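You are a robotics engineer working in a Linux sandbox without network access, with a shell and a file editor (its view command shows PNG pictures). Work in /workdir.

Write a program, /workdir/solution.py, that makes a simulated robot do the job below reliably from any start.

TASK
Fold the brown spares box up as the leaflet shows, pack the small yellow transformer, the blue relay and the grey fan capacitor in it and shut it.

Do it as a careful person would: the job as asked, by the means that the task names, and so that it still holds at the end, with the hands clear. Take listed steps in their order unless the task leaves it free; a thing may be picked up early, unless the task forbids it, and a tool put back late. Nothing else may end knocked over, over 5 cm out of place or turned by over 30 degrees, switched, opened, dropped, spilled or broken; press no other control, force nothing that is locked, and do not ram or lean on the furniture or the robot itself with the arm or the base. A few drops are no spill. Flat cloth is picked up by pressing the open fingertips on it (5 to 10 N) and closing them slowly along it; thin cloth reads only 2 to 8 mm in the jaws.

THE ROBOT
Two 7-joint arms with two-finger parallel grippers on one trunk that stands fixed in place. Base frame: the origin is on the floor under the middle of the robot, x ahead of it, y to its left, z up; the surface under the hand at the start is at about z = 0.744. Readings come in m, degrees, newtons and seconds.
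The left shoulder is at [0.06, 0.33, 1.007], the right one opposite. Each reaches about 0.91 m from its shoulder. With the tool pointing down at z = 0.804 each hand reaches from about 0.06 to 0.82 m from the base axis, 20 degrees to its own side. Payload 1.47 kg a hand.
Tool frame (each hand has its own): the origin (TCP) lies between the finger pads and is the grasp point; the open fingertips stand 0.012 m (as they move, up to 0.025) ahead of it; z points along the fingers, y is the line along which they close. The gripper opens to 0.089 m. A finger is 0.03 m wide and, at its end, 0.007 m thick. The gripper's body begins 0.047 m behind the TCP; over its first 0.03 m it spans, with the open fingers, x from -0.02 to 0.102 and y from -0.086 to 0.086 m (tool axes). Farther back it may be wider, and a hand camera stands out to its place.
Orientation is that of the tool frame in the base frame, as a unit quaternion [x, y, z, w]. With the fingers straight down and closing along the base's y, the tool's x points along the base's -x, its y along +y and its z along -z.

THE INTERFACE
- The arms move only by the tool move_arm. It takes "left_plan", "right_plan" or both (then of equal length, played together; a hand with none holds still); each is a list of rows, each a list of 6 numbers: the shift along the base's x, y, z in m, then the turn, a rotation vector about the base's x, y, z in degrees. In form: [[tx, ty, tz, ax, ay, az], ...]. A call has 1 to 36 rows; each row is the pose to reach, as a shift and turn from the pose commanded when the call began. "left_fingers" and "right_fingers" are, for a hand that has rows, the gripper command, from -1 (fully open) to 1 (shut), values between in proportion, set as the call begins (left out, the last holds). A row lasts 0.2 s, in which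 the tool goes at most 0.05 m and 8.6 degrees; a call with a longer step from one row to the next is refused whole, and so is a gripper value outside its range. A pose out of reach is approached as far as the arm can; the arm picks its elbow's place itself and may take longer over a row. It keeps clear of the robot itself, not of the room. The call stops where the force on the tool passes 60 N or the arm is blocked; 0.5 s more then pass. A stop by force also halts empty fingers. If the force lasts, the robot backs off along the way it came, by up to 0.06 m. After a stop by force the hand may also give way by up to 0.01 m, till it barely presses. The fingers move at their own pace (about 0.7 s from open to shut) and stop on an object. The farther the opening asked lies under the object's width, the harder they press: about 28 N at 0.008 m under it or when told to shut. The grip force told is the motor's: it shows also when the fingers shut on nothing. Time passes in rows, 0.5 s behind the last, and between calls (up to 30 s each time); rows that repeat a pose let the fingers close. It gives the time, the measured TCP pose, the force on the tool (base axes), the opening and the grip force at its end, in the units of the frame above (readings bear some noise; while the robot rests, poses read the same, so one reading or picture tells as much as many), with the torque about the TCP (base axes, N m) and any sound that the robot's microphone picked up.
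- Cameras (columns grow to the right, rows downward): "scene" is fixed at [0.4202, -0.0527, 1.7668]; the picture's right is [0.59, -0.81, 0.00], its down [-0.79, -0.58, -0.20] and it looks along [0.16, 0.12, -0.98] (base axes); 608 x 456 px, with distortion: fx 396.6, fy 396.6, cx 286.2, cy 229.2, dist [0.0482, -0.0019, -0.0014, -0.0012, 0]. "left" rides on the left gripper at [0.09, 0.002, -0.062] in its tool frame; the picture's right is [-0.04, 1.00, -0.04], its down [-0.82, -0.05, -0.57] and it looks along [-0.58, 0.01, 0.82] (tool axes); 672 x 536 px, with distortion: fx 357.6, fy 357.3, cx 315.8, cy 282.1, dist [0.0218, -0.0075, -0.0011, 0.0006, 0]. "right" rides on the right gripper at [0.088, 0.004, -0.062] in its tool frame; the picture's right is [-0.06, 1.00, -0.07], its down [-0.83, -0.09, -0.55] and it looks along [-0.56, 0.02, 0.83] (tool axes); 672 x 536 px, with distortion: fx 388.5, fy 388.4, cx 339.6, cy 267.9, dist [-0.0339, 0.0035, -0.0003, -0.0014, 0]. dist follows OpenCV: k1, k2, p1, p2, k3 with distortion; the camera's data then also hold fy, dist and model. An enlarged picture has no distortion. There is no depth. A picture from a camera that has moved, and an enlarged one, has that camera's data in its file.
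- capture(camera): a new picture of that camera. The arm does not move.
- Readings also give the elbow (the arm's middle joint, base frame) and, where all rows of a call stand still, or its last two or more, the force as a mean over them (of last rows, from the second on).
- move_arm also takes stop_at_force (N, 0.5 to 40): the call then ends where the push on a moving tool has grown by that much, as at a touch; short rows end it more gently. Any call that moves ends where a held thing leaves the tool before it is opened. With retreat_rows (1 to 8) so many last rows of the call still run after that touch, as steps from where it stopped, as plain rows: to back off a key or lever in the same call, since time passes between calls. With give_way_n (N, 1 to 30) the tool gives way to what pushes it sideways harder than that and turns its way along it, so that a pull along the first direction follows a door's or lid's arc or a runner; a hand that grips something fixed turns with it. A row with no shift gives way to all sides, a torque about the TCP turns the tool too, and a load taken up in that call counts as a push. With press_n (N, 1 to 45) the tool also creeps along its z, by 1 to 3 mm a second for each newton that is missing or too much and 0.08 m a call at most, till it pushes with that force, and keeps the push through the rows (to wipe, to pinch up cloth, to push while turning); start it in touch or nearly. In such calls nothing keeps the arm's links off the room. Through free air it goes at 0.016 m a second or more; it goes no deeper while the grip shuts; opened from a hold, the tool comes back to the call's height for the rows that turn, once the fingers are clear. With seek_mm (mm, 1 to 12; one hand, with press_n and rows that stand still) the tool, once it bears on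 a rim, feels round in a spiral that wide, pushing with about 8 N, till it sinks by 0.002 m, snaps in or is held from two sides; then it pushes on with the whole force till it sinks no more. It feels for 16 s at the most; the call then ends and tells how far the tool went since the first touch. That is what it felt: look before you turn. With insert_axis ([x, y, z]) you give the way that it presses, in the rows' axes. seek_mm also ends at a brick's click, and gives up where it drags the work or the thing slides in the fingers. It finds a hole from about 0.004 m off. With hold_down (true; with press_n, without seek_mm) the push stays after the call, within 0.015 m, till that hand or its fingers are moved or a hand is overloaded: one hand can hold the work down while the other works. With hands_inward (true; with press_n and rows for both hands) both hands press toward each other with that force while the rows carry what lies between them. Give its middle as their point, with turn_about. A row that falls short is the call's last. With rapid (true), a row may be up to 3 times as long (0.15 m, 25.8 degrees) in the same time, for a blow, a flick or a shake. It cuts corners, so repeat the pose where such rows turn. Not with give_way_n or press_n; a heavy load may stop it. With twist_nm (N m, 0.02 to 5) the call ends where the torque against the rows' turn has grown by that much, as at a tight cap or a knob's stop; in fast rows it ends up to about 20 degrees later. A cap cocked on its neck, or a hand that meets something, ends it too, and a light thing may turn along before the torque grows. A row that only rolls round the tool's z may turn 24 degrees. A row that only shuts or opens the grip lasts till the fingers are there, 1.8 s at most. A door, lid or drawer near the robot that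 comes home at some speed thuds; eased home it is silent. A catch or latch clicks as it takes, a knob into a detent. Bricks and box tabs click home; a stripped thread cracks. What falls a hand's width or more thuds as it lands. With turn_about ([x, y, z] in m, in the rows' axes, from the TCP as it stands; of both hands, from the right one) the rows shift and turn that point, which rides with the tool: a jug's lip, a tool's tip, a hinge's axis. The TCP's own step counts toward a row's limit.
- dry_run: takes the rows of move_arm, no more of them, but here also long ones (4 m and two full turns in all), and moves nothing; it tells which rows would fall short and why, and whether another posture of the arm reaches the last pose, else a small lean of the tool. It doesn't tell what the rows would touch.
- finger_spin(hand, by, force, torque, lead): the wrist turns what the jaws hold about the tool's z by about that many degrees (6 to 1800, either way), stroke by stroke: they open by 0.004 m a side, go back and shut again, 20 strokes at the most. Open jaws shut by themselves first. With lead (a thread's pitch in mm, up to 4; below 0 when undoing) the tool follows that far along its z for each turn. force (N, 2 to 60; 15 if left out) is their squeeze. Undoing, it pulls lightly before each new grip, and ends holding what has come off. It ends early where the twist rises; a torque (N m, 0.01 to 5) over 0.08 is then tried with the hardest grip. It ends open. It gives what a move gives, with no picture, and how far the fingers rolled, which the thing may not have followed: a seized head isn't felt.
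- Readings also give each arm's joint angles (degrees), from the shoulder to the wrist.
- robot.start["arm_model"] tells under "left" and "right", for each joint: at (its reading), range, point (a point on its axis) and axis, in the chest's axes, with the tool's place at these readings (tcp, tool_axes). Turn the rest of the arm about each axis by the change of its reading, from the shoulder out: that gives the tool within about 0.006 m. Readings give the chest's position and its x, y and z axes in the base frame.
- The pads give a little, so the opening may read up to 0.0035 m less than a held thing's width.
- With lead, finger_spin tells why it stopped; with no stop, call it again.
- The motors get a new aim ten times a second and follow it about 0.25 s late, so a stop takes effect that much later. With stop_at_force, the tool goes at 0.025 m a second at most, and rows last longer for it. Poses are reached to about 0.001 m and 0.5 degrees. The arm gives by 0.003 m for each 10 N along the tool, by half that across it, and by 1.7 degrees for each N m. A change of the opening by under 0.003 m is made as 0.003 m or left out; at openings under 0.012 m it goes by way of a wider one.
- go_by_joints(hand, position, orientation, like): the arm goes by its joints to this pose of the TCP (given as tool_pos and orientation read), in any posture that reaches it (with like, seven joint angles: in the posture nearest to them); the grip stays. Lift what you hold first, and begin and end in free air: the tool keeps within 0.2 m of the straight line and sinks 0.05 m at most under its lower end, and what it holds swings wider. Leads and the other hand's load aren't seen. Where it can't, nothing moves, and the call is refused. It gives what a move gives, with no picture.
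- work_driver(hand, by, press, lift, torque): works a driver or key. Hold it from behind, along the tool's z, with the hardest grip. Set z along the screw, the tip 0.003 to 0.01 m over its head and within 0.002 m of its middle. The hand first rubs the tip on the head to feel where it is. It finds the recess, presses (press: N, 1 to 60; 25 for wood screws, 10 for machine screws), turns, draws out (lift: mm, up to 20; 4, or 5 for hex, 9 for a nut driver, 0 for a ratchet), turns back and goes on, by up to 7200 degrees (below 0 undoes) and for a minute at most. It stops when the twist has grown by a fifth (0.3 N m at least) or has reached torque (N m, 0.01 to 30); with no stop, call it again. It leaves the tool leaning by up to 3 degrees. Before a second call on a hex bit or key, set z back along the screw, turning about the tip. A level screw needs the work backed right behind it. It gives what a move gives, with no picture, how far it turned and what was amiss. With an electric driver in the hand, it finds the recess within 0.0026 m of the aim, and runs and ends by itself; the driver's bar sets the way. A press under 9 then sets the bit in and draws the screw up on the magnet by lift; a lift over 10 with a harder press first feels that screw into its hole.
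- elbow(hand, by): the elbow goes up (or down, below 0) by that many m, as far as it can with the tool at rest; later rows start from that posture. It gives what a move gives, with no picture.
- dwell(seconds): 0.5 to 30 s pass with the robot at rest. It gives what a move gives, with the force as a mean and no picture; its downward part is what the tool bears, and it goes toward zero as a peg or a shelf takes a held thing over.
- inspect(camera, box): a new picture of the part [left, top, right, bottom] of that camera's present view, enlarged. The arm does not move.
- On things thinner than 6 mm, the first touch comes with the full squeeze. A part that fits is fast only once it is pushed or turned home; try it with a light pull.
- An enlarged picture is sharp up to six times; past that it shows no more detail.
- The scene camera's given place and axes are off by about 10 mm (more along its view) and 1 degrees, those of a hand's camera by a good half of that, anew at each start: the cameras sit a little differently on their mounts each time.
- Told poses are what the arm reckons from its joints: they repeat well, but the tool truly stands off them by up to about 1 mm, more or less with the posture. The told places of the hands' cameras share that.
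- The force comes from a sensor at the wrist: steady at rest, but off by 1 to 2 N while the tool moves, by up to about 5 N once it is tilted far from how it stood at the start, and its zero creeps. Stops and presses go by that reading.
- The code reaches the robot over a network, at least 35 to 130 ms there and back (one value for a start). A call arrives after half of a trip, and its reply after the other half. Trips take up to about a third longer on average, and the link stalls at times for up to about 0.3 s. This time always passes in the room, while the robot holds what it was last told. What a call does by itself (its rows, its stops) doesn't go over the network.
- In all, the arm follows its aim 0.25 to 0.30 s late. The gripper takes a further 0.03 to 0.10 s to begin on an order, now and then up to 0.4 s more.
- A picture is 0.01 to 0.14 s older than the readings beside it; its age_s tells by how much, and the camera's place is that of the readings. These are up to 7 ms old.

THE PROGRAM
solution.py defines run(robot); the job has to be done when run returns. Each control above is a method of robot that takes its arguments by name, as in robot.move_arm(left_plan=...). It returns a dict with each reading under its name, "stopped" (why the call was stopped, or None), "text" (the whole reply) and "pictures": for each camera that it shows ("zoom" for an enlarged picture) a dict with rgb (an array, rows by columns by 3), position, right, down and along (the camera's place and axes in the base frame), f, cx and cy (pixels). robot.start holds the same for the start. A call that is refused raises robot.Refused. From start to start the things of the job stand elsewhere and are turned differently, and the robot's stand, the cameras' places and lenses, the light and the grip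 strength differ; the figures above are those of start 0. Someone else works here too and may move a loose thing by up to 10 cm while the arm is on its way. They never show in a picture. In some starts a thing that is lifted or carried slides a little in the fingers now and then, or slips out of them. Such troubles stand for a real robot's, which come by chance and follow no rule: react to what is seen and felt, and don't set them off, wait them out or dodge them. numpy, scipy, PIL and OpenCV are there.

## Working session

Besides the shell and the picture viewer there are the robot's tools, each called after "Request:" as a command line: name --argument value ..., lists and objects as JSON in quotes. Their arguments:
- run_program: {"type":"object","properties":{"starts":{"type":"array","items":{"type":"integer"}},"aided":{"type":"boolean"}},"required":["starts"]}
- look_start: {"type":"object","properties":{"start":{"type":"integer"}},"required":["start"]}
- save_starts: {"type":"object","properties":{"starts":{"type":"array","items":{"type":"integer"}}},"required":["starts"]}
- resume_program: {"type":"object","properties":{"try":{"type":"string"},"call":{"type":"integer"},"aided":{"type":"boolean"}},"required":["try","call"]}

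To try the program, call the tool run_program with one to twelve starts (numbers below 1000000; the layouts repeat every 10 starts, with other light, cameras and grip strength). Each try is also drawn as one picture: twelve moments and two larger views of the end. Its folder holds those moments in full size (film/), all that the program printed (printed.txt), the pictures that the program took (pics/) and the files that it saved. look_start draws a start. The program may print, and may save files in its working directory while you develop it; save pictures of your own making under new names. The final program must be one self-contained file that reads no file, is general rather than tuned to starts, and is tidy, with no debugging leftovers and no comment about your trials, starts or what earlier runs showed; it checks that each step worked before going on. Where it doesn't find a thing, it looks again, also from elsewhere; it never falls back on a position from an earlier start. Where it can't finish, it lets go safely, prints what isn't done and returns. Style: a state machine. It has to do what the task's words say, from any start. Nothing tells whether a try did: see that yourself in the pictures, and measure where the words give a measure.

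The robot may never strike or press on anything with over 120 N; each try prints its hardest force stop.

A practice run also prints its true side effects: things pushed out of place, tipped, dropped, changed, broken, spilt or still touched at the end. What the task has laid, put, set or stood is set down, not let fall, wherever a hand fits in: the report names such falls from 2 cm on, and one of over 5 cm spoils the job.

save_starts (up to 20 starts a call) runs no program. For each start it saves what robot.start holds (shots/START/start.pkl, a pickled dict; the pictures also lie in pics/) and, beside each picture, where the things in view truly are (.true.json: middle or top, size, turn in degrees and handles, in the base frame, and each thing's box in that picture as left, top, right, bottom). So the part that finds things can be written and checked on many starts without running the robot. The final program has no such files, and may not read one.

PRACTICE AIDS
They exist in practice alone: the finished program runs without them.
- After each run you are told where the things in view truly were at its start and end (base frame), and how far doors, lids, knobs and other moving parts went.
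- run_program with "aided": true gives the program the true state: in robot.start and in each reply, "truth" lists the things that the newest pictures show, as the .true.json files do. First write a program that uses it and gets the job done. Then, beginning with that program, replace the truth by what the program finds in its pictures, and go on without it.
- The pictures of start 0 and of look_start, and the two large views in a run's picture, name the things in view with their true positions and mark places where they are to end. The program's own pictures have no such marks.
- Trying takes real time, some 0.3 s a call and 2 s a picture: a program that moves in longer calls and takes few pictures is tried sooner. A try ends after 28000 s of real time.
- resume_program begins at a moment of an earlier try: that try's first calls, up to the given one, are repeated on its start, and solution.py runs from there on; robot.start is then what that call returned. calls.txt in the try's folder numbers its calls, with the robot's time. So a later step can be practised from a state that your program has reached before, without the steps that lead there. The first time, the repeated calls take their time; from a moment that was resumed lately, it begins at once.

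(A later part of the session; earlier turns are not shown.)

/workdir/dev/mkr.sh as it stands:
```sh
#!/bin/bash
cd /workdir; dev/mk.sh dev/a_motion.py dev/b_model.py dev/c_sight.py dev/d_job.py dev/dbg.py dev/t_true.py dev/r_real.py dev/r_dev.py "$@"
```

```bash
cd /workdir; cat dev/a_motion.py dev/b_model.py
```

```text
"""Folds the spares box, packs the three parts in it and shuts it.

The box is tracked by fitting a jointed model of the blank to edges in the hand cameras' pictures.
Each state of the job looks first, acts only on what is still undone, and names the next state.
"""
import re
from collections import Counter
from itertools import cycle, product
from typing import NamedTuple

import cv2
import numpy as np
from scipy.optimize import least_squares
from scipy.spatial.transform import Rotation

HANDS = ("left", "right")
SIDE = {"left": -1, "right": 1}
OTHER = {"left": "right", "right": "left"}
SHOULDER = {"left": np.array([0.06, 0.33, 1.007]), "right": np.array([0.06, -0.33, 1.007])}
ELBOW_UP = [0, 5, 0, 120, 0, 65, 0]
JAW_MAX = 0.0889
FINGERTIP = np.array([0.015, 0.0065])  # half the size of the shut fingers' end
UPRIGHT = np.diag([1.0, -1.0, -1.0])
UP = np.array([0.0, 0.0, 1.0])
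DOWN = -UP


# ---------------------------------------------------------------- geometry

def turn(axis, degrees):
    c, s = np.cos(np.radians(degrees)), np.sin(np.radians(degrees))
    return np.array({"x": ((1, 0, 0), (0, c, -s), (0, s, c)),
                     "y": ((c, 0, s), (0, 1, 0), (-s, 0, c)),
                     "z": ((c, -s, 0), (s, c, 0), (0, 0, 1))}[axis])


def attitude(camera, to_x=0.0, to_y=0.0):
    """Fingers down, camera at the azimuth `camera`, wrist leaning towards +x and +y."""
    return turn("y", to_x) @ turn("x", -to_y) @ turn("z", camera) @ UPRIGHT


def sweep(first, last, step):
    return np.linspace(first, last, int(np.ceil(abs(last - first) / step)) + 1)


def wrapped(degrees, period=360):
    return (degrees + period / 2) % period - period / 2


def moved(pose, by):
    return pose[0] + by, pose[1]


def tip_ahead(opening):
    """How far the fingertips stand ahead of the TCP."""
    return np.sqrt(0.055 ** 2 - (0.0355 - (JAW_MAX - opening) / 2) ** 2) - 0.030


def fingers(opening):
    """Points all over the two fingers, which thicken towards their roots, in the tool's axes."""
    return np.array([(x, side * (opening / 2 + share * (0.007 + 0.45 * up)), tip_ahead(opening) - up)
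                     for x, side, share, up in product((-0.015, 0, 0.015), (-1, 1), (0, 0.5, 1), (0, 0.012, 0.04))])


def spare_reach(hand, pose):
    """How much the arm could still stretch at this pose."""
    p, r = pose
    to_shoulder = SHOULDER[hand] - (p - 0.247 * r[:, 2])
    along = to_shoulder @ r[:, 2]
    return 0.649 - np.hypot(along, np.linalg.norm(to_shoulder - along * r[:, 2]) - 0.076)


class Frame:
    """A place and axes in the base frame. Its methods take points and attitudes in its own axes."""

    def __init__(self, origin, axes):
        self.origin, self.axes = np.array(origin, float), axes

    @property
    def yaw(self):
        return np.degrees(np.arctan2(self.axes[1, 0], self.axes[0, 0]))

    def point(self, p):
        return self.origin + np.array(p) @ self.axes.T

    def local(self, p):
        return (np.array(p) - self.origin) @ self.axes

    def child(self, offset, rotation):
        return Frame(self.point(offset), self.axes @ rotation)

    def tool(self, point, att, jaw=0.0, finger=0):
        """Tool pose with the middle of the fingertips, or the edge of pad `finger` (+-1), at a point."""
        r = self.axes @ att
        return self.point(point) - r @ [0, finger * jaw / 2, tip_ahead(jaw)], r

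    def touch(self, point, att, push):
        """Tool pose in which the leading edge of the shut fingers, pushing along `push`, is at a point."""
        lead = np.clip(5 * (np.array(push) @ att)[:2], -1, 1) * FINGERTIP
        return self.tool(np.array(point) - att[:, :2] @ lead, att)

    def bear(self, point, att, push):
        """Like touch, but the middle of the fingertips stays over the point while they roll."""
        rise = np.abs(np.array(push) @ att)[:2] @ FINGERTIP
        return self.tool(np.array(point) - rise * np.array(push), att)


class Trouble(Exception):
    """A step did not go as planned."""


# ---------------------------------------------------------------- arms

class Arms:
    """Moves the hands through absolute poses (position, rotation matrix)."""

    def __init__(self, robot):
        self.robot = robot
        self.reading = robot.start
        self.aim = {hand: self.pose(hand) for hand in HANDS}

    def pose(self, hand):
        return (np.array(self.reading[hand + "_tool_pos"]),
                Rotation.from_quat(self.reading[hand + "_orientation"]).as_matrix())

    def opening(self, hand):
        return self.reading[hand + "_gripper_width"]

    def fingertips(self, hand):
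        p, r = self.pose(hand)
        return p + r[:, 2] * tip_ahead(self.opening(hand))

    def give(self, hand):
        """How far the load on a hand has pushed it off its aim."""
        return self.pose(hand)[0] - self.aim[hand][0]

    def _rows(self, ways, step, angle):
        rows = {hand: [self.aim[hand]] for hand in ways}
        for i in range(max(map(len, ways.values()))):
            legs = {}
            for hand, way in ways.items():
                (p0, r0), (p1, r1) = rows[hand][-1], way[min(i, len(way) - 1)]
                legs[hand] = p0, r0, p1 - p0, Rotation.from_matrix(r1 @ r0.T).as_rotvec()
            count = int(np.ceil(max(max(np.linalg.norm(d) / step, np.degrees(np.linalg.norm(v)) / angle, 1)
                                    for _, _, d, v in legs.values()) - 1e-6))
            for hand, (p0, r0, d, v) in legs.items():
                rows[hand] += [(p0 + d * k / count, Rotation.from_rotvec(v * k / count).as_matrix() @ r0)
                               for k in range(1, count + 1)]
        return {hand: poses[1:] for hand, poses in rows.items()}

    def move(self, ways, jaws=None, step=0.04, angle=8.0, carrying=False, **options):
        """Leads each hand through its poses. Tells whether an asked-for touch ended the move."""
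        rows = self._rows(ways, step, angle)
        for hand, opening in (jaws or {}).items():
            options[hand + "_fingers"] = float(np.clip(1 - 2 * opening / JAW_MAX, -1, 1))
        while all(rows.values()):
            plans = {}
            for hand, poses in rows.items():
                p0, r0 = self.aim[hand]
                plans[hand + "_plan"] = [
                    np.r_[p - p0, Rotation.from_matrix(r @ r0.T).as_rotvec(degrees=True)].tolist()
                    for p, r in poses[:36]]
            self.reading = self.robot.move_arm(**plans, **options)
            why = self.reading["stopped"]
            for hand, poses in rows.items():
                self.aim[hand] = self.pose(hand) if why else poses[:36][-1]
            if "out of reach" in self.reading["text"] and max(np.linalg.norm(self.give(hand)) for hand in rows) > 0.01:
                self.aim.update({hand: self.pose(hand) for hand in rows})
                raise Trouble("a pose is out of reach")
            if not why:
                rows = {hand: poses[36:] for hand, poses in rows.items()}
            elif "left the tool" in why and not carrying:
                # Empty fingers that come off the card are reported as a lost load.
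                done = int(re.search(r"row (\d+)", why).group(1)) - 1
                rows = self._rows({hand: poses[min(done, len(poses) - 1):] for hand, poses in rows.items()},
                                  step, angle)
            elif "as was asked" in why:
                return True
            else:
                raise Trouble(why)
        return False

    def go(self, hand, way, jaw=None, **options):
        return self.move({hand: way}, None if jaw is None else {hand: jaw}, **options)

    def approach(self, hand, way, **options):
        """A move on which the hand should meet nothing."""
        if self.go(hand, way, stop_at_force=6, **options):
            raise Trouble(f"the {hand} hand met something on its way")

    def shift(self, hand, by, **options):
        return self.go(hand, [moved(self.aim[hand], by)], **options)

    def set_jaw(self, hand, opening):
        self.go(hand, [self.aim[hand]] * 2, jaw=opening)

    def let_go(self, hand, jaw, back):
        self.set_jaw(hand, jaw)
        self.shift(hand, -back * self.aim[hand][1][:, 2])

    def retreat(self, hand, by):
        """Shifts the hand from where it really is, drawing it in if the arm would be stretched."""
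        self.aim[hand] = self.pose(hand)
        pose = moved(self.aim[hand], by)
        missing = max(0.0, 0.01 - spare_reach(hand, pose))
        self.go(hand, [moved(pose, 1.5 * missing * (SHOULDER[hand] - pose[0]))], step=0.02)

    def straighten(self, hand):
        """Brings a drifted or overstretched elbow back over the arm; the hand must be in free air."""
        _, _, swivel, elbow, *_ = self.reading[hand + "_joint angles"]
        if abs(swivel) > 20 or elbow < 25:
            p, r = self.aim[hand]
            try:
                self.reading = self.robot.go_by_joints(
                    hand=hand, position=p.tolist(), orientation=Rotation.from_matrix(r).as_quat().tolist(),
                    like=ELBOW_UP)
            except self.robot.Refused:
                return
            if self.reading["stopped"]:
                self.aim[hand] = self.pose(hand)


# ---------------------------------------------------------------- the box and the parts

CARD = 0.003
HALF_X, HALF_Y = 0.0865, 0.0765  # the base, between its creases; +y is towards the lid
LID_LENGTH = 0.1423
WALL_HEIGHT = 0.0515
PINS = 0.008  # how far terminals may stand out of a part's body, along its x
EDGE_ON = turn("x", 90)  # in a panel's axes: fingers astride it, pointing at its crease


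class Panel(NamedTuple):
    """A panel of the blank. Its x runs along its crease, y away from it, z out of its inner face."""
    parent: str
    crease: np.ndarray
    heading: np.ndarray
    outline: np.ndarray


def blank_panels():
    """The cutting pattern, given in mm."""
    def mirrored(*half):
        return list(half) + [(-x, y) for x, y in half[::-1]]

    pattern = {
        "base": (None, (0, 0), 0, mirrored((86.5, -76.5), (86.5, 76.5))),
        "front": ("base", (0, -76.5), 180, mirrored((88.2, 0), (88.2, 49))),
        "top": ("front", (0, 49), 0, mirrored((84.5, 0), (84.5, 6.5))),
        "inner": ("top", (0, 6.5), 0, mirrored((84.5, 0), (81, 45.5))),
        "back": ("base", (0, 76.5), 0, mirrored((86.3, 0), (86.3, 48.2))),
        "lid": ("back", (0, 48.2), 0, mirrored((82.5, 0), (82.5, 142.3))),
        "flap": ("lid", (0, 142.3), 0, mirrored((77, 0), (65, 38.5))),
    }
    front_ear = ((3.2, 0), (3.2, 60.2), (36.5, 60.2), (47, 40.2), (47, 0))
    back_ear = ((3.2, 0), (3.2, 55.2), (36, 55.2), (46, 35.2), (46, 0))
    wing = ((6.3, 0), (13, 15), (27, 27), (49, 39.5), (119.3, 39.5), (134.8, 0))
    for name, s in SIDE.items():
        side = name + " side"
        pattern[side] = ("base", (s * 86.5, 0), -90 * s, mirrored((73.3, 0), (73.3, 48.5)))
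        pattern[name + " front ear"] = (side, (s * 73.3, 0), -90 * s, [(-s * x, y) for x, y in front_ear])
        pattern[name + " back ear"] = (side, (-s * 73.3, 0), 90 * s, [(s * x, y) for x, y in back_ear])
        pattern[name + " wing"] = ("lid", (s * 82, 0), -90 * s, [(-s * x, y) for x, y in wing])
    return {name: Panel(parent, np.r_[crease, 0] / 1000, turn("z", heading), np.array(outline) / 1000)
            for name, (parent, crease, heading, outline) in pattern.items()}


PANELS = blank_panels()


class Box:
    """Where the box stands (x, y, yaw, table height) and how far each crease is folded.

    The angle of "inner" is the whole curl of the inner wall against the front wall; the narrow
    wall top between them takes its share of that.
    """

    def __init__(self, place, table, angle=None):
        self.place, self.table = np.array(place, float), table
        self.angle = dict(angle or dict.fromkeys(PANELS, 0.0))
        self.frame = Frame((*self.place[:2], table), turn("z", self.place[2]))
        self._panels = {"base": self.frame.child((0, 0, CARD / 2), np.eye(3))}

    def at(self, place):
        return Box(place, self.table, self.angle)

    def bent(self, angles):
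        return Box(self.place, self.table, {**self.angle, **angles})

    def fold(self, name):
        """The angle between a panel and its parent."""
        if name not in ("top", "inner"):
            return self.angle[name]
        top = np.interp(self.angle["inner"], [0, 45, 110, 179], [0, 42, 58, 80])
        return top if name == "top" else self.angle["inner"] - top

    def panel(self, name):
        if name not in self._panels:
            parent, crease, heading, _ = PANELS[name]
            self._panels[name] = self.panel(parent).child(crease, heading @ turn("x", self.fold(name)))
        return self._panels[name]

    def outside(self, name, x, y):
        """A point on a panel's outer face and the direction that folds it, in the box's axes."""
        panel = self.panel(name)
        return self.frame.local(panel.point((x, y, -CARD / 2))), panel.axes[:, 2] @ self.frame.axes


class Part(NamedTuple):
    """A part's body: the frame under its middle and its size. It is best gripped along its y."""
    frame: Frame
    size: np.ndarray


class Grip(NamedTuple):
    """Where the fingertips stand on a part, in its axes."""
    tips: np.ndarray
    attitude: np.ndarray
    width: float
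```

```bash
cd /workdir; cat dev/c_sight.py
```

```text
# ---------------------------------------------------------------- seeing

class View:
    """A hand camera's picture. Its edges are kept as a field of doubled gradient directions."""

    CONTRASTS = np.float32([[0.33, 1.0, -0.8], [0.33, 0.0, 1.6], [0.33, -1.0, -0.8]])

    def __init__(self, picture, hand, mounts):
        self.hand, self.mounts = hand, mounts
        self.told = Frame(picture["position"], np.c_[picture["right"], picture["down"], picture["along"]])
        self.focal = np.array([picture["f"], picture.get("fy", picture["f"])])
        self.centre = np.array([picture["cx"], picture["cy"]])
        self.distortion = picture.get("dist", np.zeros(5))
        rgb = cv2.GaussianBlur(np.float32(picture["rgb"]), (0, 0), 0.7)
        colour = np.log(rgb / np.median(rgb) + 0.1) @ self.CONTRASTS  # light, warm, green
        self.colour = cv2.GaussianBlur(colour, (0, 0), 5)
        gx, gy = (cv2.Sobel(colour, cv2.CV_32F, *order, scale=1 / 8) for order in ((1, 0), (0, 1)))
        xx, yy, xy = ((a * b).sum(axis=2) for a, b in ((gx, gx), (gy, gy), (gx, gy)))
        energy = 2.75 * cv2.GaussianBlur(xx + yy, (0, 0), 2) + 0.03 ** 2
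        black = cv2.erode(np.uint8(rgb.max(axis=2) < 0.33 * np.median(rgb)), np.ones((15, 15)))
        clear = 1 - np.float32(cv2.dilate(black, np.ones((25, 25))))
        self._fields = {0: np.dstack([(xx - yy) / energy * clear, 2 * xy / energy * clear, clear])}

    @property
    def camera(self):
        mount = self.mounts[self.hand]
        return self.told.child(mount[:3], cv2.Rodrigues(np.radians(mount[3:]))[0])

    def project(self, points):
        local = self.camera.local(points)
        x, y = (np.clip(local[..., i] / np.maximum(local[..., 2], 0.001), -2, 2) for i in (0, 1))
        k1, k2, p1, p2, k3 = self.distortion
        r2 = x * x + y * y
        gain = 1 + r2 * (k1 + r2 * (k2 + r2 * k3)) + 2 * (p1 * y + p2 * x)
        return self.centre + self.focal * np.stack([x * gain + p2 * r2, y * gain + p1 * r2], axis=-1)

    def trace(self, points, tangents):
        """Pixels of points on edges, the edges' normals there and their pixels per mm."""
        pixels = self.project(points)
        along = self.project(points + 0.001 * tangents) - pixels
        scale = np.linalg.norm(along, axis=-1) + 1e-9
        return pixels, along[..., ::-1] * (1, -1) / scale[..., None], scale

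    def match(self, pixels, normals, blur=0, doubt=0.0):
        """About 1 where the picture has such an edge, -doubt where it has none, 0 where it is hidden."""
        if blur not in self._fields:
            self._fields[blur] = cv2.GaussianBlur(self._fields[0], (0, 0), blur)
            self._fields[blur][..., :2] *= np.hypot(1, blur)
        field = read(self._fields[blur], pixels)
        nx, ny = normals[..., 0], normals[..., 1]
        return field[..., 0] * (nx * nx - ny * ny) + field[..., 1] * 2 * nx * ny - doubt * field[..., 2]

    def support(self, points, tangents, blur=0, doubt=0.0):
        """How well each row of edge points lies on the picture's edges."""
        pixels, normals, scale = self.trace(points, tangents)
        return (self.match(pixels, normals, blur, doubt) * np.minimum(scale, 1)).sum(axis=-1)


def read(image, pixels):
    grid = np.float32(pixels).reshape(-1, *pixels.shape[-2:]) if pixels.size else np.zeros((1, 1, 2), "f")
    return np.resize(cv2.remap(image, grid, None, cv2.INTER_LINEAR), (*pixels.shape[:-1], 3))


def placed(places, points, moving=True):
    """Points, given in a thing's own axes, at each of many places (x, y, yaw)."""
    c, s = np.cos(np.radians(places[:, 2:3])), np.sin(np.radians(places[:, 2:3]))
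    x, y, z = np.moveaxis(points, -1, 0)
    return np.stack([c * x - s * y + moving * places[:, :1], s * x + c * y + moving * places[:, 1:2], z + 0 * c], -1)


def search(score, guesses, step, blurs):
    """Narrows guesses, about `step` apart, down to the one that scores best on ever sharper edges."""
    dice = np.random.default_rng(0)
    for blur in blurs:
        scores = np.concatenate([score(part, blur) for part in np.array_split(guesses, len(guesses) // 500 + 1)])
        best = guesses[np.argsort(-scores)[:30]]
        jitter = dice.normal(size=(600, len(step))) * step * 0.45 * blur / blurs[0]
        guesses = np.vstack([best, np.resize(best, jitter.shape) + jitter])
    return best[0], scores.max()


def grid(centre, reach, step):
    axes = [c + s * np.arange(-round(r / s), round(r / s) + 1) for c, r, s in zip(centre, reach, step)]
    return np.stack(np.meshgrid(*axes, indexing="ij"), axis=-1).reshape(-1, len(axes))


class Rim(NamedTuple):
    """Points round a panel with their outward normals, and the panel's bounding lines."""
    points: np.ndarray
    outward: np.ndarray
    tangents: np.ndarray
    creased: np.ndarray
    lines: np.ndarray


def panel_rim(name):
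    outline = PANELS[name].outline
    points, outward, lines = [], [], []
    for a, b in zip(outline, np.roll(outline, -1, axis=0)):
        normal = (b - a)[::-1] * (1, -1) / np.linalg.norm(b - a)
        normal *= np.sign(normal @ (a - outline.mean(axis=0)))
        lines.append((*normal, normal @ a))
        count = round(np.linalg.norm(b - a) / 0.004)
        points += [(*(a + (b - a) * (i + 0.5) / count), 0) for i in range(count)]
        outward += [(*normal, 0)] * count
    points, outward = np.array(points), np.array(outward)
    own = np.ones(len(points), bool)
    for child in PANELS.values():
        if child.parent == name:
            own &= np.abs(Frame(child.crease, child.heading).local(points)[:, 1]) > 0.001
    points, outward = points[own], outward[own]
    return Rim(points, outward, np.cross(UP, outward), np.abs(points[:, 1]) < 1e-6, np.array(lines))


RIMS = {name: panel_rim(name) for name in PANELS}


def box_edges(box, eye):
    """The points of the box's outlines and folds that show from `eye`: panel -> (points, tangents)."""
    edges = {}
    for name, rim in RIMS.items():
        fold = box.fold(name)
        face, parent_face = (np.sign(box.panel(n).local(eye)[2]) for n in (name, PANELS[name].parent or name))
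        cut_shows = ((box.panel(name).local(eye) - rim.points) * rim.outward).sum(axis=1) > 0
        offset = np.where(cut_shows, -face, face)[:, None] * UP
        offset[rim.creased] = turn("x", -fold / 2)[:, 2] * (face if face == parent_face else -np.sign(fold))
        keep = ~rim.creased | (abs(fold) > 35)
        edges[name] = (rim.points + offset * CARD / 2)[keep], rim.tangents[keep]
    points, _ = in_room(box, edges)
    shows = np.ones(len(points), bool)
    for name, rim in RIMS.items():
        start, end = box.panel(name).local(points), box.panel(name).local(eye)
        share = start[:, 2:] / (start[:, 2:] - end[2])
        hit = (start + share * (end - start))[:, :2]
        inside = (hit @ rim.lines[:, :2].T < rim.lines[:, 2]).all(axis=1)
        shows &= ~(inside & (share[:, 0] > 0) & (share[:, 0] < 1))
    ends = np.cumsum([len(p) for p, _ in edges.values()])
    return {name: (p[keep], t[keep]) for (name, (p, t)), keep in zip(edges.items(), np.split(shows, ends))}


def in_room(box, edges):
    return (np.vstack([box.panel(name).point(points) for name, (points, _) in edges.items()]),
            np.vstack([tangents @ box.panel(name).axes.T for name, (_, tangents) in edges.items()]))


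NEARBY, ANYWHERE = (0.11, 0.11, 32), (0.18, 0.25, 180)  # how far the box is looked for: x, y, yaw


class Sight:
    """Finds the box, the table's edge and the parts."""

    DOUBT = 0.25
    # The usual size of each part's body, and the least and the most (light, warm, green) of its top.
    LOOKS = {"capacitor": ((0.028, 0.047, 0.020), (0.05, -0.2, -0.2), (1.2, 0.28, 0.22)),
             "relay": ((0.035, 0.028, 0.021), (-1, -3, -0.5), (1.2, -0.25, 0.5)),
             "transformer": ((0.041, 0.0355, 0.019), (-1, 0.45, 0.2), (1.2, 3, 2))}

    def __init__(self, robot):
        self.robot = robot
        self.mounts = {hand: np.zeros(6) for hand in HANDS}  # corrections of the told cameras: m, degrees

    def shoot(self, hand):
        return View(self.robot.capture(camera=hand)["pictures"][hand], hand, self.mounts)

    @staticmethod
    def outline(box, view):
        return in_room(box, box_edges(box, view.camera.origin))

    def score(self, box, views, blur):
        return sum(view.support(*self.outline(box, view), blur, self.DOUBT) for view in views)

    def agreement(self, box, views):
        """The share of the box's edges that the pictures bear out."""
        found = np.concatenate([view.match(*view.trace(*self.outline(box, view))[:2], 1, self.DOUBT) for view in views])
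        return np.sum(found > 0) / max(np.count_nonzero(found), 100)

    def locate(self, box, views, reach):
        """Looks for the box, folded as it is, within `reach` (x, y, yaw) of its place."""
        outlines = [self.outline(box, view) for view in views]
        outlines = [(box.frame.local(p) + box.table * UP, t @ box.frame.axes) for p, t in outlines]

        def score(places, blur):
            return sum(view.support(placed(places, p[::3]), placed(places, t[::3], False), blur)
                       for view, (p, t) in zip(views, outlines))

        step = 0.011, 0.011, 4
        return box.at(search(score, grid(box.place, reach, step), step, (6, 3, 1.5))[0])

    def fit(self, box, views, creases, spans, cameras=False):
        """Pulls the box's edges onto the picture's, which are looked for `spans` pixels around."""
        def unpack(x):
            self.mounts.update(left=x[4:10], right=x[10:16])
            return Box(x[:3], x[3], {**box.angle, **dict(zip(creases, x[16:]))})

        first = np.r_[box.place, box.table, self.mounts["left"], self.mounts["right"], [box.angle[c] for c in creases]]
        leeway = np.r_[0.02, 0.02, 10, 0, np.tile(np.repeat([0.006, 0.7], 3), 2) * cameras, [2] * len(creases)]
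        knobs = np.diag(leeway)[leeway > 0]
        change = np.zeros(len(knobs))
        for span in spans:
            now = unpack(first + change @ knobs)
            marks = []
            for view in views:
                edges = box_edges(now, view.camera.origin)
                pixels, normals, scale = view.trace(*in_room(now, edges))
                steps = np.linspace(-span, span, 41)
                across = pixels[:, None] + steps[:, None] * normals[:, None]
                strength = sum(view.match(across + side * normals[:, None, ::-1] * (1, -1), normals[:, None])
                               for side in (-3, -1.5, 0, 1.5, 3)) / 5
                strength *= 1 - 0.6 * (steps / span) ** 2
                weight = np.clip(strength.max(axis=1) - 0.15, 0, 1) * np.minimum(scale, 1)
                marks.append((view, edges, pixels + steps[strength.argmax(axis=1), None] * normals, normals, weight))

            def misses(change):
                trial = unpack(first + change @ knobs)
                return np.concatenate([((view.project(in_room(trial, edges)[0]) - found) * normals).sum(axis=1)
                                       for view, edges, found, normals, _ in marks])

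            miss = misses(change)
            slope = np.array([misses(change + nudge) - miss for nudge in 0.01 * np.eye(len(knobs))]).T / 0.01
            step = np.zeros(len(knobs))
            for _ in range(4):
                weight = np.concatenate([mark[-1] for mark in marks]) / (1 + (3 * (miss + slope @ step) / span) ** 2) / span
                step = -np.linalg.solve(slope.T * weight @ slope + np.eye(len(knobs)), slope.T * weight @ miss + change)
            change += step
        return unpack(first + change @ knobs)

    def calibrate(self, views, box):
        """Corrects the cameras' mounts, so that all views of the flat blank agree."""
        self.mounts.update({hand: np.zeros(6) for hand in HANDS})
        box = self.fit(box, views, (), (14, 12, 9, 6, 4, 3, 2), cameras=True)
        if self.agreement(box, views) < 0.6:
            raise Trouble("the blank is not to be seen")
        return box

    def measure(self, box, views, creases):
        """Finds the creases' angles, one after the other. In doubt, they are as expected."""
        for name in creases:
            def merit(angle):
                return self.score(box.bent({name: angle}), views, 1.5) - min(abs(angle - box.angle[name]), 8)

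            lowest, highest = -75 if "ear" in name else 0, 150 if name == "inner" else 114
            box = box.bent({name: max((box.angle[name], *sweep(lowest, highest, 2.5)), key=merit)})
        return self.fit(box, views, creases, (4, 3, 2))

    def track(self, box, views, outcomes=(), reach=NEARBY):
        """The box near its last place, folded as before or about as in one of the outcomes; else None."""
        creases = list(outcomes[0]) if outcomes else []
        found = []
        for outcome in (*outcomes, {}):
            guess = box.bent(outcome)
            places = [guess] + [self.locate(guess, views, r) for r in ((0.03, 0.03, 8), reach)]
            best = max((self.fit(place, views, (), (4, 3)) for place in places), key=lambda b: self.score(b, views, 1))
            best = self.measure(best, views, creases)
            surprise = sum(min(abs(best.angle[name] - guess.angle[name]), 8) for name in creases)
            found.append((self.score(best, views, 1.5) - surprise, best))
        _, best = max(found, key=lambda pair: pair[0])
        return best if self.agreement(best, views) > 0.42 else None

    @staticmethod
    def find_bench(views, box):
        """The frame on the table's front edge, straight ahead of the robot."""
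        line = grid((0, 0.1, box.table), (0, 0.5, 0), (1, 0.005, 1))

        def score(lines, blur):
            places = np.insert(lines, 1, 0, axis=1)
            points, tangents = placed(places, line), placed(places, 0 * line + (0, 1, 0), False)
            beside_blank = (np.abs(box.frame.local(points)[..., :2] - (0, 0.063)) > (0.14, 0.25)).any(axis=-1)
            return sum(view.support(points, tangents * beside_blank[..., None], blur) for view in views)

        step = 0.005, 1
        (x, yaw), support = search(score, grid((0.45, 0), (0.13, 12), step), step, (3, 1.5, 0.7))
        if support < 40:
            raise Trouble("the table's edge is not to be seen")
        return Frame((x, 0, box.table), turn("z", yaw))

    def find_part(self, name, views, bench):
        """Fits a level rectangle, the part's top, to the edges round every spot of its colour."""
        usual, least, most = self.LOOKS[name]
        side = grid((0.5, 0, 1), (0, 0.4, 0), (1, 0.133, 1))
        rim = np.vstack([side @ turn("z", a).T for a in (0, 90, 180, 270)])
        tangents = np.repeat([turn("z", a)[:, 1] for a in (0, 90, 180, 270)], len(side), axis=0)

        def score(guesses, blur):
            places, sizes = guesses[:, :3], guesses[:, 3:]
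            edges = placed(places, rim * sizes[:, None] + bench.origin * UP), placed(places, tangents, False)
            found = np.mean([view.match(*view.trace(*edges)[:2], blur) for view in views], axis=0)
            sides = found.reshape(len(guesses), 4, -1).mean(axis=2)
            return sides.mean(axis=1) + sides.min(axis=1) - (((sizes - size) / 0.013) ** 2).sum(axis=1)

        for face in range(3):
            size = np.roll(usual, face)
            spots = bench.point(grid((0.21, -0.07, size[2]), (0.21, 0.55, 0), (0.005, 0.005, 1)))
            for view in views:
                colour = read(view.colour, view.project(spots))
                spots = spots[((least < colour) & (colour < most)).all(axis=1)]
            if len(spots):
                guesses = np.array([(x, y, yaw, *size) for x, y, _ in spots for yaw in range(0, 180, 15)])
                best, quality = search(score, guesses, (0.004, 0.004, 12, 0.005, 0.005, 0.004), (3, 2, 1.4, 1, 0.7, 0.7))
                if quality > 0.55:
                    return Part(Frame((*best[:2], bench.origin[2]), turn("z", best[2])), best[3:])
        return None
```

```bash
cd /workdir; cat dev/dbg.py dev/t_true.py dev/r_real.py dev/r_dev.py tmp/opt.py dev/r.sh dev/s.py dev/resume.py; ls; ls tries 2>/dev/null | tail
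```

```text
import pickle
np.set_printoptions(precision=4, suppress=True, linewidth=200)
SHORT={'left side':'LS','right side':'RS','left front ear':'LFE','right front ear':'RFE','left back ear':'LBE','right back ear':'RBE','front wall':'FW','wall top':'WT','inner wall':'IW','back wall':'BW','lid':'LID','lid flap':'FL','left lid wing':'LW','right lid wing':'RW'}
def truth(r):
    return {t['name'].replace('brown spares box ','').replace('brown spares ',''):t for t in r.get('truth',[])}
def log(*a):
    with open('log.txt','a') as f: f.write(' '.join(map(str,a))+'\n')
class Spy:
    """Logs every call."""
    def __init__(s,robot):
        s._r=robot; s.start=robot.start; s.Refused=robot.Refused; s.n=0; s.last={}; s.now=robot.start; s.T=truth(robot.start)
    def __getattr__(s,name):
        def call(**kw):
            before=s.now; r=getattr(s._r,name)(**kw); s.n+=1; s.now=r if 'left_tool_pos' in r else s.now; T=truth(r); s.T.update(T)
            o='%d %s t%.0f'%(s.n,name[:4]+''.join(h[0].upper() for h in ('left','right') if h+'_plan' in kw),r.get('time_s',-1))
            cur={k:round(T[n]['now']) for n,k in SHORT.items() if n in T}
            if 'box' in T: cur['box']='(%d,%d,%d)y%gt%g'%(*np.round(np.array(T['box']['centre'])*1000),T['box']['yaw'],T['box']['tilt'])
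            for k,v in cur.items():
                if s.last.get(k,0)!=v: o+=' %s%s'%(k,v)
            s.last.update(cur)
            for h in ('left','right'):
                f=r.get(h+'_mean force',r.get(h+'_wrist_force',[0,0,0]))
                if np.linalg.norm(f)>1.5: o+=' F%s(%.1f,%.1f,%.1f)'%(h[0],*f)
                if r.get(h+'_finger_force',0)>2 and r[h+'_gripper_width']>0.0003: o+=' G%s%.1f/%.0fN'%(h[0],r[h+'_gripper_width']*1000,r[h+'_finger_force'])
                if r.get(h+'_elbow',[0,0,2])[2]<1.0: o+=' ELBOW%s%.2f'%(h[0],r[h+'_elbow'][2])
            if name=='move_arm' and 'left_tool_pos' in before:
                c=plan_clearance(before,r,kw)
                if c[0]<0.012: o+=' NEAR%.0f:%s/%s'%(c[0]*1000,c[1],c[2])
                for h in HANDS:
                    q=r[h+'_joint angles']
                    if abs(q[6])>172 or q[3]>170 or abs(q[4])>160 or q[5]<-85: o+=' JOINTS%s%s'%(h[0],np.round(q).astype(int))
            if r.get('stopped'): o+=' STOP '+r['stopped'][11:80]
            for k,v in r.items():
                if 'sound' in k or 'hear' in k or 'microph' in k: o+=' %s:%s'%(k,v)
                elif 'reach' in k or 'clear' in k: o+=' SHORT %s %s'%(k[0],str(v)[:130])
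            log(o)
            with open('calls.pkl','ab') as f: pickle.dump((name,kw,{k:v for k,v in r.items() if k!='pictures'}),f)
            return r
        return call
def true_pose(T):
    b=T['box']; yaw=b['yaw']; o=np.array(b['centre'])
    for n in ('back wall','front wall'):
        pass
    return o,yaw
def snap(robot,centre,half=0.17):
    c=SCENE if 'scene' not in robot.start['pictures'] else robot.start['pictures']['scene']
    if c is None: c=robot.capture(camera='scene')['pictures']['scene']; globals()['SCENE']=c
    d=np.array(centre)-c['position']; z=d@c['along']
    u=c['cx']+c['f']*(d@c['right'])/z; v=c['cy']+c['f']*(d@c['down'])/z; h=c['f']*half/z
    robot.inspect(camera='scene',box=[int(max(0,u-h*1.33)),int(max(0,v-h)),int(min(607,u+h*1.33)),int(min(455,v+h))])
SCENE=None
def _boxes(jaw):
    k=0.05+0.41*jaw; t=tip_ahead(jaw)
    B={'body':((-0.03,-0.052,-0.08),(0.03,0.052,-0.047)),'body2':((-0.0375,-0.05,-0.15),(0.0375,0.05,-0.08)),'block':((-0.056,-0.02,-0.12),(-0.03,0.02,-0.076)),
       'cam':((0.07,-0.018,-0.1),(0.118,0.022,-0.055)),'bracket':((0.03,-0.008,-0.11),(0.09,0.01,-0.07)),'wrist':((-0.038,-0.038,-0.3),(0.038,0.038,-0.15))}
    for s in (-1,1):
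        y=sorted((s*jaw/2,s*(jaw/2+0.008))); B['pad%d'%s]=((-0.015,y[0],t-0.04),(0.015,y[1],t))
        y=sorted((s*jaw/2,s*k)); B['knuckle%d'%s]=((-0.015,y[0],-0.07),(0.015,y[1],t-0.045))
    return {n:(np.array(a),np.array(b)) for n,(a,b) in B.items()}
_G=np.array([(i,j,k) for i in np.linspace(0,1,4) for j in np.linspace(0,1,4) for k in np.linspace(0,1,5)])
def clearance(pl,jl,pr,jr):
    if np.linalg.norm(pl[0]-pr[0])>0.35: return 1,'',''
    best=(1,'','')
    for (pa,ja,pb,jb,sw) in ((pl,jl,pr,jr,1),(pr,jr,pl,jl,-1)):
        A=_boxes(ja); names=list(A); P=np.vstack([a+(b-a)*_G for a,b in A.values()]); Q=((P@pa[1].T+pa[0])-pb[0])@pb[1]
        for n,(a,b) in _boxes(jb).items():
            e=np.maximum(a-Q,Q-b); d=np.linalg.norm(np.maximum(e,0),axis=1)+np.minimum(e.max(1),0); i=d.argmin()
            if d[i]<best[0]: best=(d[i],)+(names[i//len(_G)],n)[::sw]
    return best
def plan_clearance(before,after,kw):
    P={h:(np.array(before[h+'_tool_pos']),Rotation.from_quat(before[h+'_orientation']).as_matrix()) for h in HANDS}
    n=max(len(kw.get(h+'_plan',[])) for h in HANDS); best=(1,'','')
    for i in range(n):
        Q={h:(P[h][0]+kw[h+'_plan'][i][:3],Rotation.from_rotvec(kw[h+'_plan'][i][3:],degrees=True).as_matrix()@P[h][1]) if h+'_plan' in kw else P[h] for h in HANDS}
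        best=min(best,clearance(Q['left'],min(JAW_MAX,after['left_gripper_width']),Q['right'],min(JAW_MAX,after['right_gripper_width'])))
    return best


LONG={'left side':'left side','right side':'right side','left front ear':'left front ear','right front ear':'right front ear','left back ear':'left back ear','right back ear':'right back ear','front':'front wall','back':'back wall','lid':'lid','flap':'lid flap','left wing':'left lid wing','right wing':'right lid wing'}
PNAME={'capacitor':'grey fan capacitor','relay':'blue relay','transformer':'small yellow transformer'}
def true_box(T,table=None):
    b=T['box']; A=dict.fromkeys(PANELS,0.0)
    for k,n in LONG.items():
        if n in T: A[k]=T[n]['now']
    A['inner']=T.get('wall top',{'now':0})['now']+T.get('inner wall',{'now':0})['now']
    return Box((*b['centre'][:2],b['yaw']),table or b['centre'][2]-0.0015,A)
def true_part(T,name,table):
    t=T[PNAME[name]]; s=t['size']; cap=name=='capacitor'
    return Part(Frame((*t['centre'][:2],table),turn('z',t['yaw']+90*cap)),np.array([s[1],s[0],s[2]] if cap else s))
TABLES={(0.628,0.159):(0.453,-1.5),(0.599,0.141):(0.450,-6.2),(0.628,0.176):(0.443,6.3),(0.619,0.263):(0.493,2),(0.596,0.092):(0.461,0.3),(0.636,0.211):(0.454,-5.7),(0.575,0.323):(0.419,7.1),(0.643,0.256):(0.432,3.4),(0.573,0.196):(0.413,0.75),(0.629,0.14):(0.480,-6.2)}
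class TrueSight:
    def __init__(s,robot): s.robot=robot; s.n=0
    def shoot(s,hand):
        s.robot.capture(camera=hand); s.n+=1; r=s.robot.now
        return dict(n=s.n-1,hand=hand,pos=r[hand+'_tool_pos'],quat=r[hand+'_orientation'])
    def note(s,kind,views,box,**kw):
        with open('looks.pkl','ab') as f: pickle.dump(dict(kind=kind,call=s.robot.n,views=views,T=s.robot.T,prior=(box.place,box.table,box.angle),**kw),f)
    def track(s,box,views,creases): s.note('track',views,box,creases=creases); return true_box(s.robot.T,box.table)
    def find_blank(s,views,box): s.note('blank',views,box); return true_box(s.robot.T)
    def calibrate(s,views,box): s.note('calibrate',views,box); log('TABLE',box.table,s.robot.T['box']['foot_top_z']); return box
    def find_bench(s,views,box):
        s.note('bench',views,box); x,a=TABLES[min(TABLES,key=lambda k:np.hypot(*(box.place[:2]-k)))]
        return Frame((x,0,box.table),turn('z',a))
    def find_part(s,name,views,box,bench): s.note('part',views,box,name=name); return true_part(s.robot.T,name,box.table)


RealSight=Sight
SH={'left side':'LS','right side':'RS','left front ear':'LFE','right front ear':'RFE','left back ear':'LBE','right back ear':'RBE','front':'FW','inner':'IW','back':'BW','lid':'LID','flap':'FL','left wing':'LW','right wing':'RW'}
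class Sight(RealSight):
    n=0
    def shoot(s,hand):
        v=super().shoot(hand); v.info=dict(n=s.n,hand=hand); s.n+=1; return v
    def note(s,kind,views,box,**kw):
        with open('looks.pkl','ab') as f: pickle.dump(dict(kind=kind,call=s.robot.n,views=[v.info for v in views],T=s.robot.T,mounts=s.mounts,prior=box and (box.place,box.table,box.angle),**kw),f)
    def tell(s,kind,b,views,creases=()):
        if not b: return log('SEE',kind,'NONE !!')
        T=true_box(s.robot.T) if s.robot.T else b; e=(b.place-T.place)*(1e3,1e3,1); a=s.agreement(b,views)
        bad=np.hypot(*e[:2])>2.8 or abs(e[2])>1.3 or a<0.52 or any(abs(b.angle[c]-T.angle[c])>4.5 and not (c=='flap' and T.angle[c]>75) for c in creases)
        log('SEE',kind,'v%d (%.0f %.0f %.1f) err %.1f %.1f %.1f agr %.2f'%(len(views),*b.place*(1e3,1e3,1),*e,a),*['%s=%.0f/%.0f'%(SH[c],b.angle[c],T.angle[c]) for c in creases],'!!'*int(bad))
    def track(s,box,views,outcomes=(),reach=NEARBY):
        s.note('track',views,box,outcomes=outcomes); b=super().track(box,views,outcomes,reach); s.tell('track',b,views,outcomes[0] if outcomes else ()); return b
    def find_blank(s,views,box): s.note('blank',views,box); return super().find_blank(views,box)
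    def calibrate(s,views,box):
        s.note('calibrate',views,box); b=super().calibrate(views,box)
        if box.table!=ROUGH_TABLE: s.tell('calibrate',b,views)
        return b
    def find_bench(s,views,box):
        s.note('bench',views,box); b=super().find_bench(views,box); x,a=TABLES[min(TABLES,key=lambda k:np.hypot(*(box.place[:2]-k)))]
        log('SEE bench',b.origin,'%.1f'%b.yaw,(x,a),'!!'*int(abs(b.origin[0]-x)>0.01)); return b
    def find_part(s,name,views,bench):
        s.note('part',views,None,name=name); p=super().find_part(name,views,bench)
        if not p: return log('SEE',name,'NONE !!')
        T=true_part(s.robot.T,name,bench.origin[2]) if s.robot.T else p; e=T.frame.local(p.frame.origin)*1000; a=wrapped(p.frame.yaw-T.frame.yaw,180)
        log('SEE',name,'(%.0f %.0f %.0f) size %.0f %.0f %.0f err %.1f %.1f %.0f'%(*p.frame.origin[:2]*1000,p.frame.yaw,*p.size*1000,*e[:2],a),'!!'*int(abs(e[0])>8 or abs(e[1])>4 or abs(a)>5)); return p


MAXTROUBLE=3; UNTIL=None
class Enough(Exception): pass
def devjob(robot):
    spy=Spy(robot); job=Job(spy); n=[0]; V=Counter()
    def pr(*a):
        log('PRINT',*a); n[0]+=1
        if n[0]>=MAXTROUBLE: raise Enough
    globals()['print']=pr
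    import functools,types
    for name in 'survey clear sides ears front_wall roll back_wall wings flap pack shut'.split():
        def mk(f,name=name):
            @functools.wraps(f)
            def g(self):
                log('== %s at call %d'%(name,spy.n))
                with open('states.pkl','ab') as fh: pickle.dump((name,spy.n,dump_job(self)),fh)
                V[name]+=1
                if name=='shut' and V[name]>3 or name==UNTIL: raise Enough
                return f(self)
            return g
        if not hasattr(getattr(Job,name),'__wrapped__'): setattr(Job,name,mk(getattr(Job,name)))
    return job
def dump_job(j):
    return j.box and dict(outcomes=j.outcomes,box=(j.box.place.tolist(),float(j.box.table),{k:float(v) for k,v in j.box.angle.items()}),bench=None if j.bench is None else (j.bench.origin.tolist(),float(j.bench.yaw)),
        parts={k:(p.frame.origin.tolist(),float(p.frame.yaw),p.size.tolist()) for k,p in j.parts.items()},packed=sorted(j.packed),bends={k:float(v) for k,v in j.bends.items()},locked=bool(j.locked),
        mounts={k:np.array(v).tolist() for k,v in getattr(j.sight,'mounts',{}).items()})
def run(robot):
    try: devjob(robot).run(); log('== END')
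    except Enough: log('== GAVE UP')

MAXTROUBLE=8
#!/bin/bash
# anomalies of a run, compactly
cd /workdir/dev; python3 s.py $1 | grep -v '^[a-z_]*@' | grep -v 'heard:click' | sed 's/; the commanded pose.*//; s/While trying to //' | awk '/JOINTS/{if(j++<1)print;next}{j=0;print}' | cut -c1-150
for d in ../runs/$1*; do echo $(basename $d) $(grep '^== ' $d/log.txt | cut -d' ' -f2 | uniq -c | awk '{printf "%s%s ",$2,$1}'); done
"""one line per state: truth at each state's entry + anomalies"""
import sys,re,glob
for a in sys.argv[1:]:
  for d in sorted(glob.glob('/workdir/runs/%s*'%a)):
    print('#####',d.split('/')[-1],open(d+'/calls.txt').read().strip().split('\n')[-1]); cur={}; ch={}; line=''; fmax=0
    def flush():
        if line: print(line,' '.join(k+v for k,v in ch.items()),'Fmax%.0f'%fmax if fmax>22 else '')
    for l in open(d+'/log.txt'):
        l=l.rstrip()
        if l.startswith('=='): flush(); ch={}; fmax=0; line=l[3:].replace(' at call ','@'); continue
        if l.startswith('SEE') and '!!' not in l: continue
        if not re.match(r'\d+ ',l): print('   ',l[:200]); continue
        for k,v in re.findall(r' (LS|RS|LFE|RFE|LBE|RBE|FW|WT|IW|BW|LID|FL|LW|RW)(-?\d+)',l):
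            if k not in ch: cur.setdefault(k,0); cur['0'+k]=cur[k]
            cur[k]=int(v); ch[k]=v
            if abs(cur[k]-cur['0'+k])<3: ch.pop(k); cur[k]=cur['0'+k]
        m=re.search(r'box(\S+)',l)
        if m: ch['box']=m.group(1)
        for f in re.findall(r'F[lr]\(([^)]*)\)',l): fmax=max(fmax,sum(float(x)**2 for x in f.split(','))**.5)
        if re.search(r'NEAR(-\d+|[0-2]):|JOINTS|SHORT|ELBOW.0\.[0-7]|ELBOW.0\.8[0-4]|heard|STOP(?!.*as much as|.*left the tool)',l): print('   ',l.split()[0],' '.join(re.findall(r'NEAR\S+|JOINTS.\[[^]]*\]|SHORT.*|ELBOW\S+|heard.*|STOP.*',l))[:170])
    flush()
"""resume.py run call -> writes tmp/resume.py"""
import sys,pickle,glob
d=glob.glob('/workdir/runs/%s*'%sys.argv[1])[0]
S=[]
with open(d+'/states.pkl','rb') as f:
    try:
        while 1: S.append(pickle.load(f))
    except EOFError: pass
if len(sys.argv)<3: print([(n,c) for n,c,_ in S]); sys.exit()
name,call,D=[s for s in S if s[1]==int(sys.argv[2])][0]
open('/workdir/tmp/resume.py','w').write(f'''

def run(robot):
    job=devjob(robot); D={D!r}; job.robot.n={call}
    job.box=Box(*D['box']); job.bench=D['bench'] and Frame(D['bench'][0],turn('z',D['bench'][1]))
    job.parts={{k:Part(Frame(o,turn('z',y)),np.array(s)) for k,(o,y,s) in D['parts'].items()}}
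    job.packed=set(D['packed']); job.bends=D['bends']; job.locked=D['locked']; job.outcomes=D.get('outcomes',())
    if D['mounts']: job.sight.mounts={{k:np.array(v) for k,v in D['mounts'].items()}}
    try: job.run(job.{sys.argv[3] if len(sys.argv)>3 else name}); log('== END')
    except Enough: log('== GAVE UP')
''')
print(d,name,call)
__pycache__
dev
pics
runs
shots
solution.py
start0
tmp
```

```bash
cd /workdir; dev/mkr.sh tmp/opt.py && wc -l solution.py
```

```text
1556 solution.py
```

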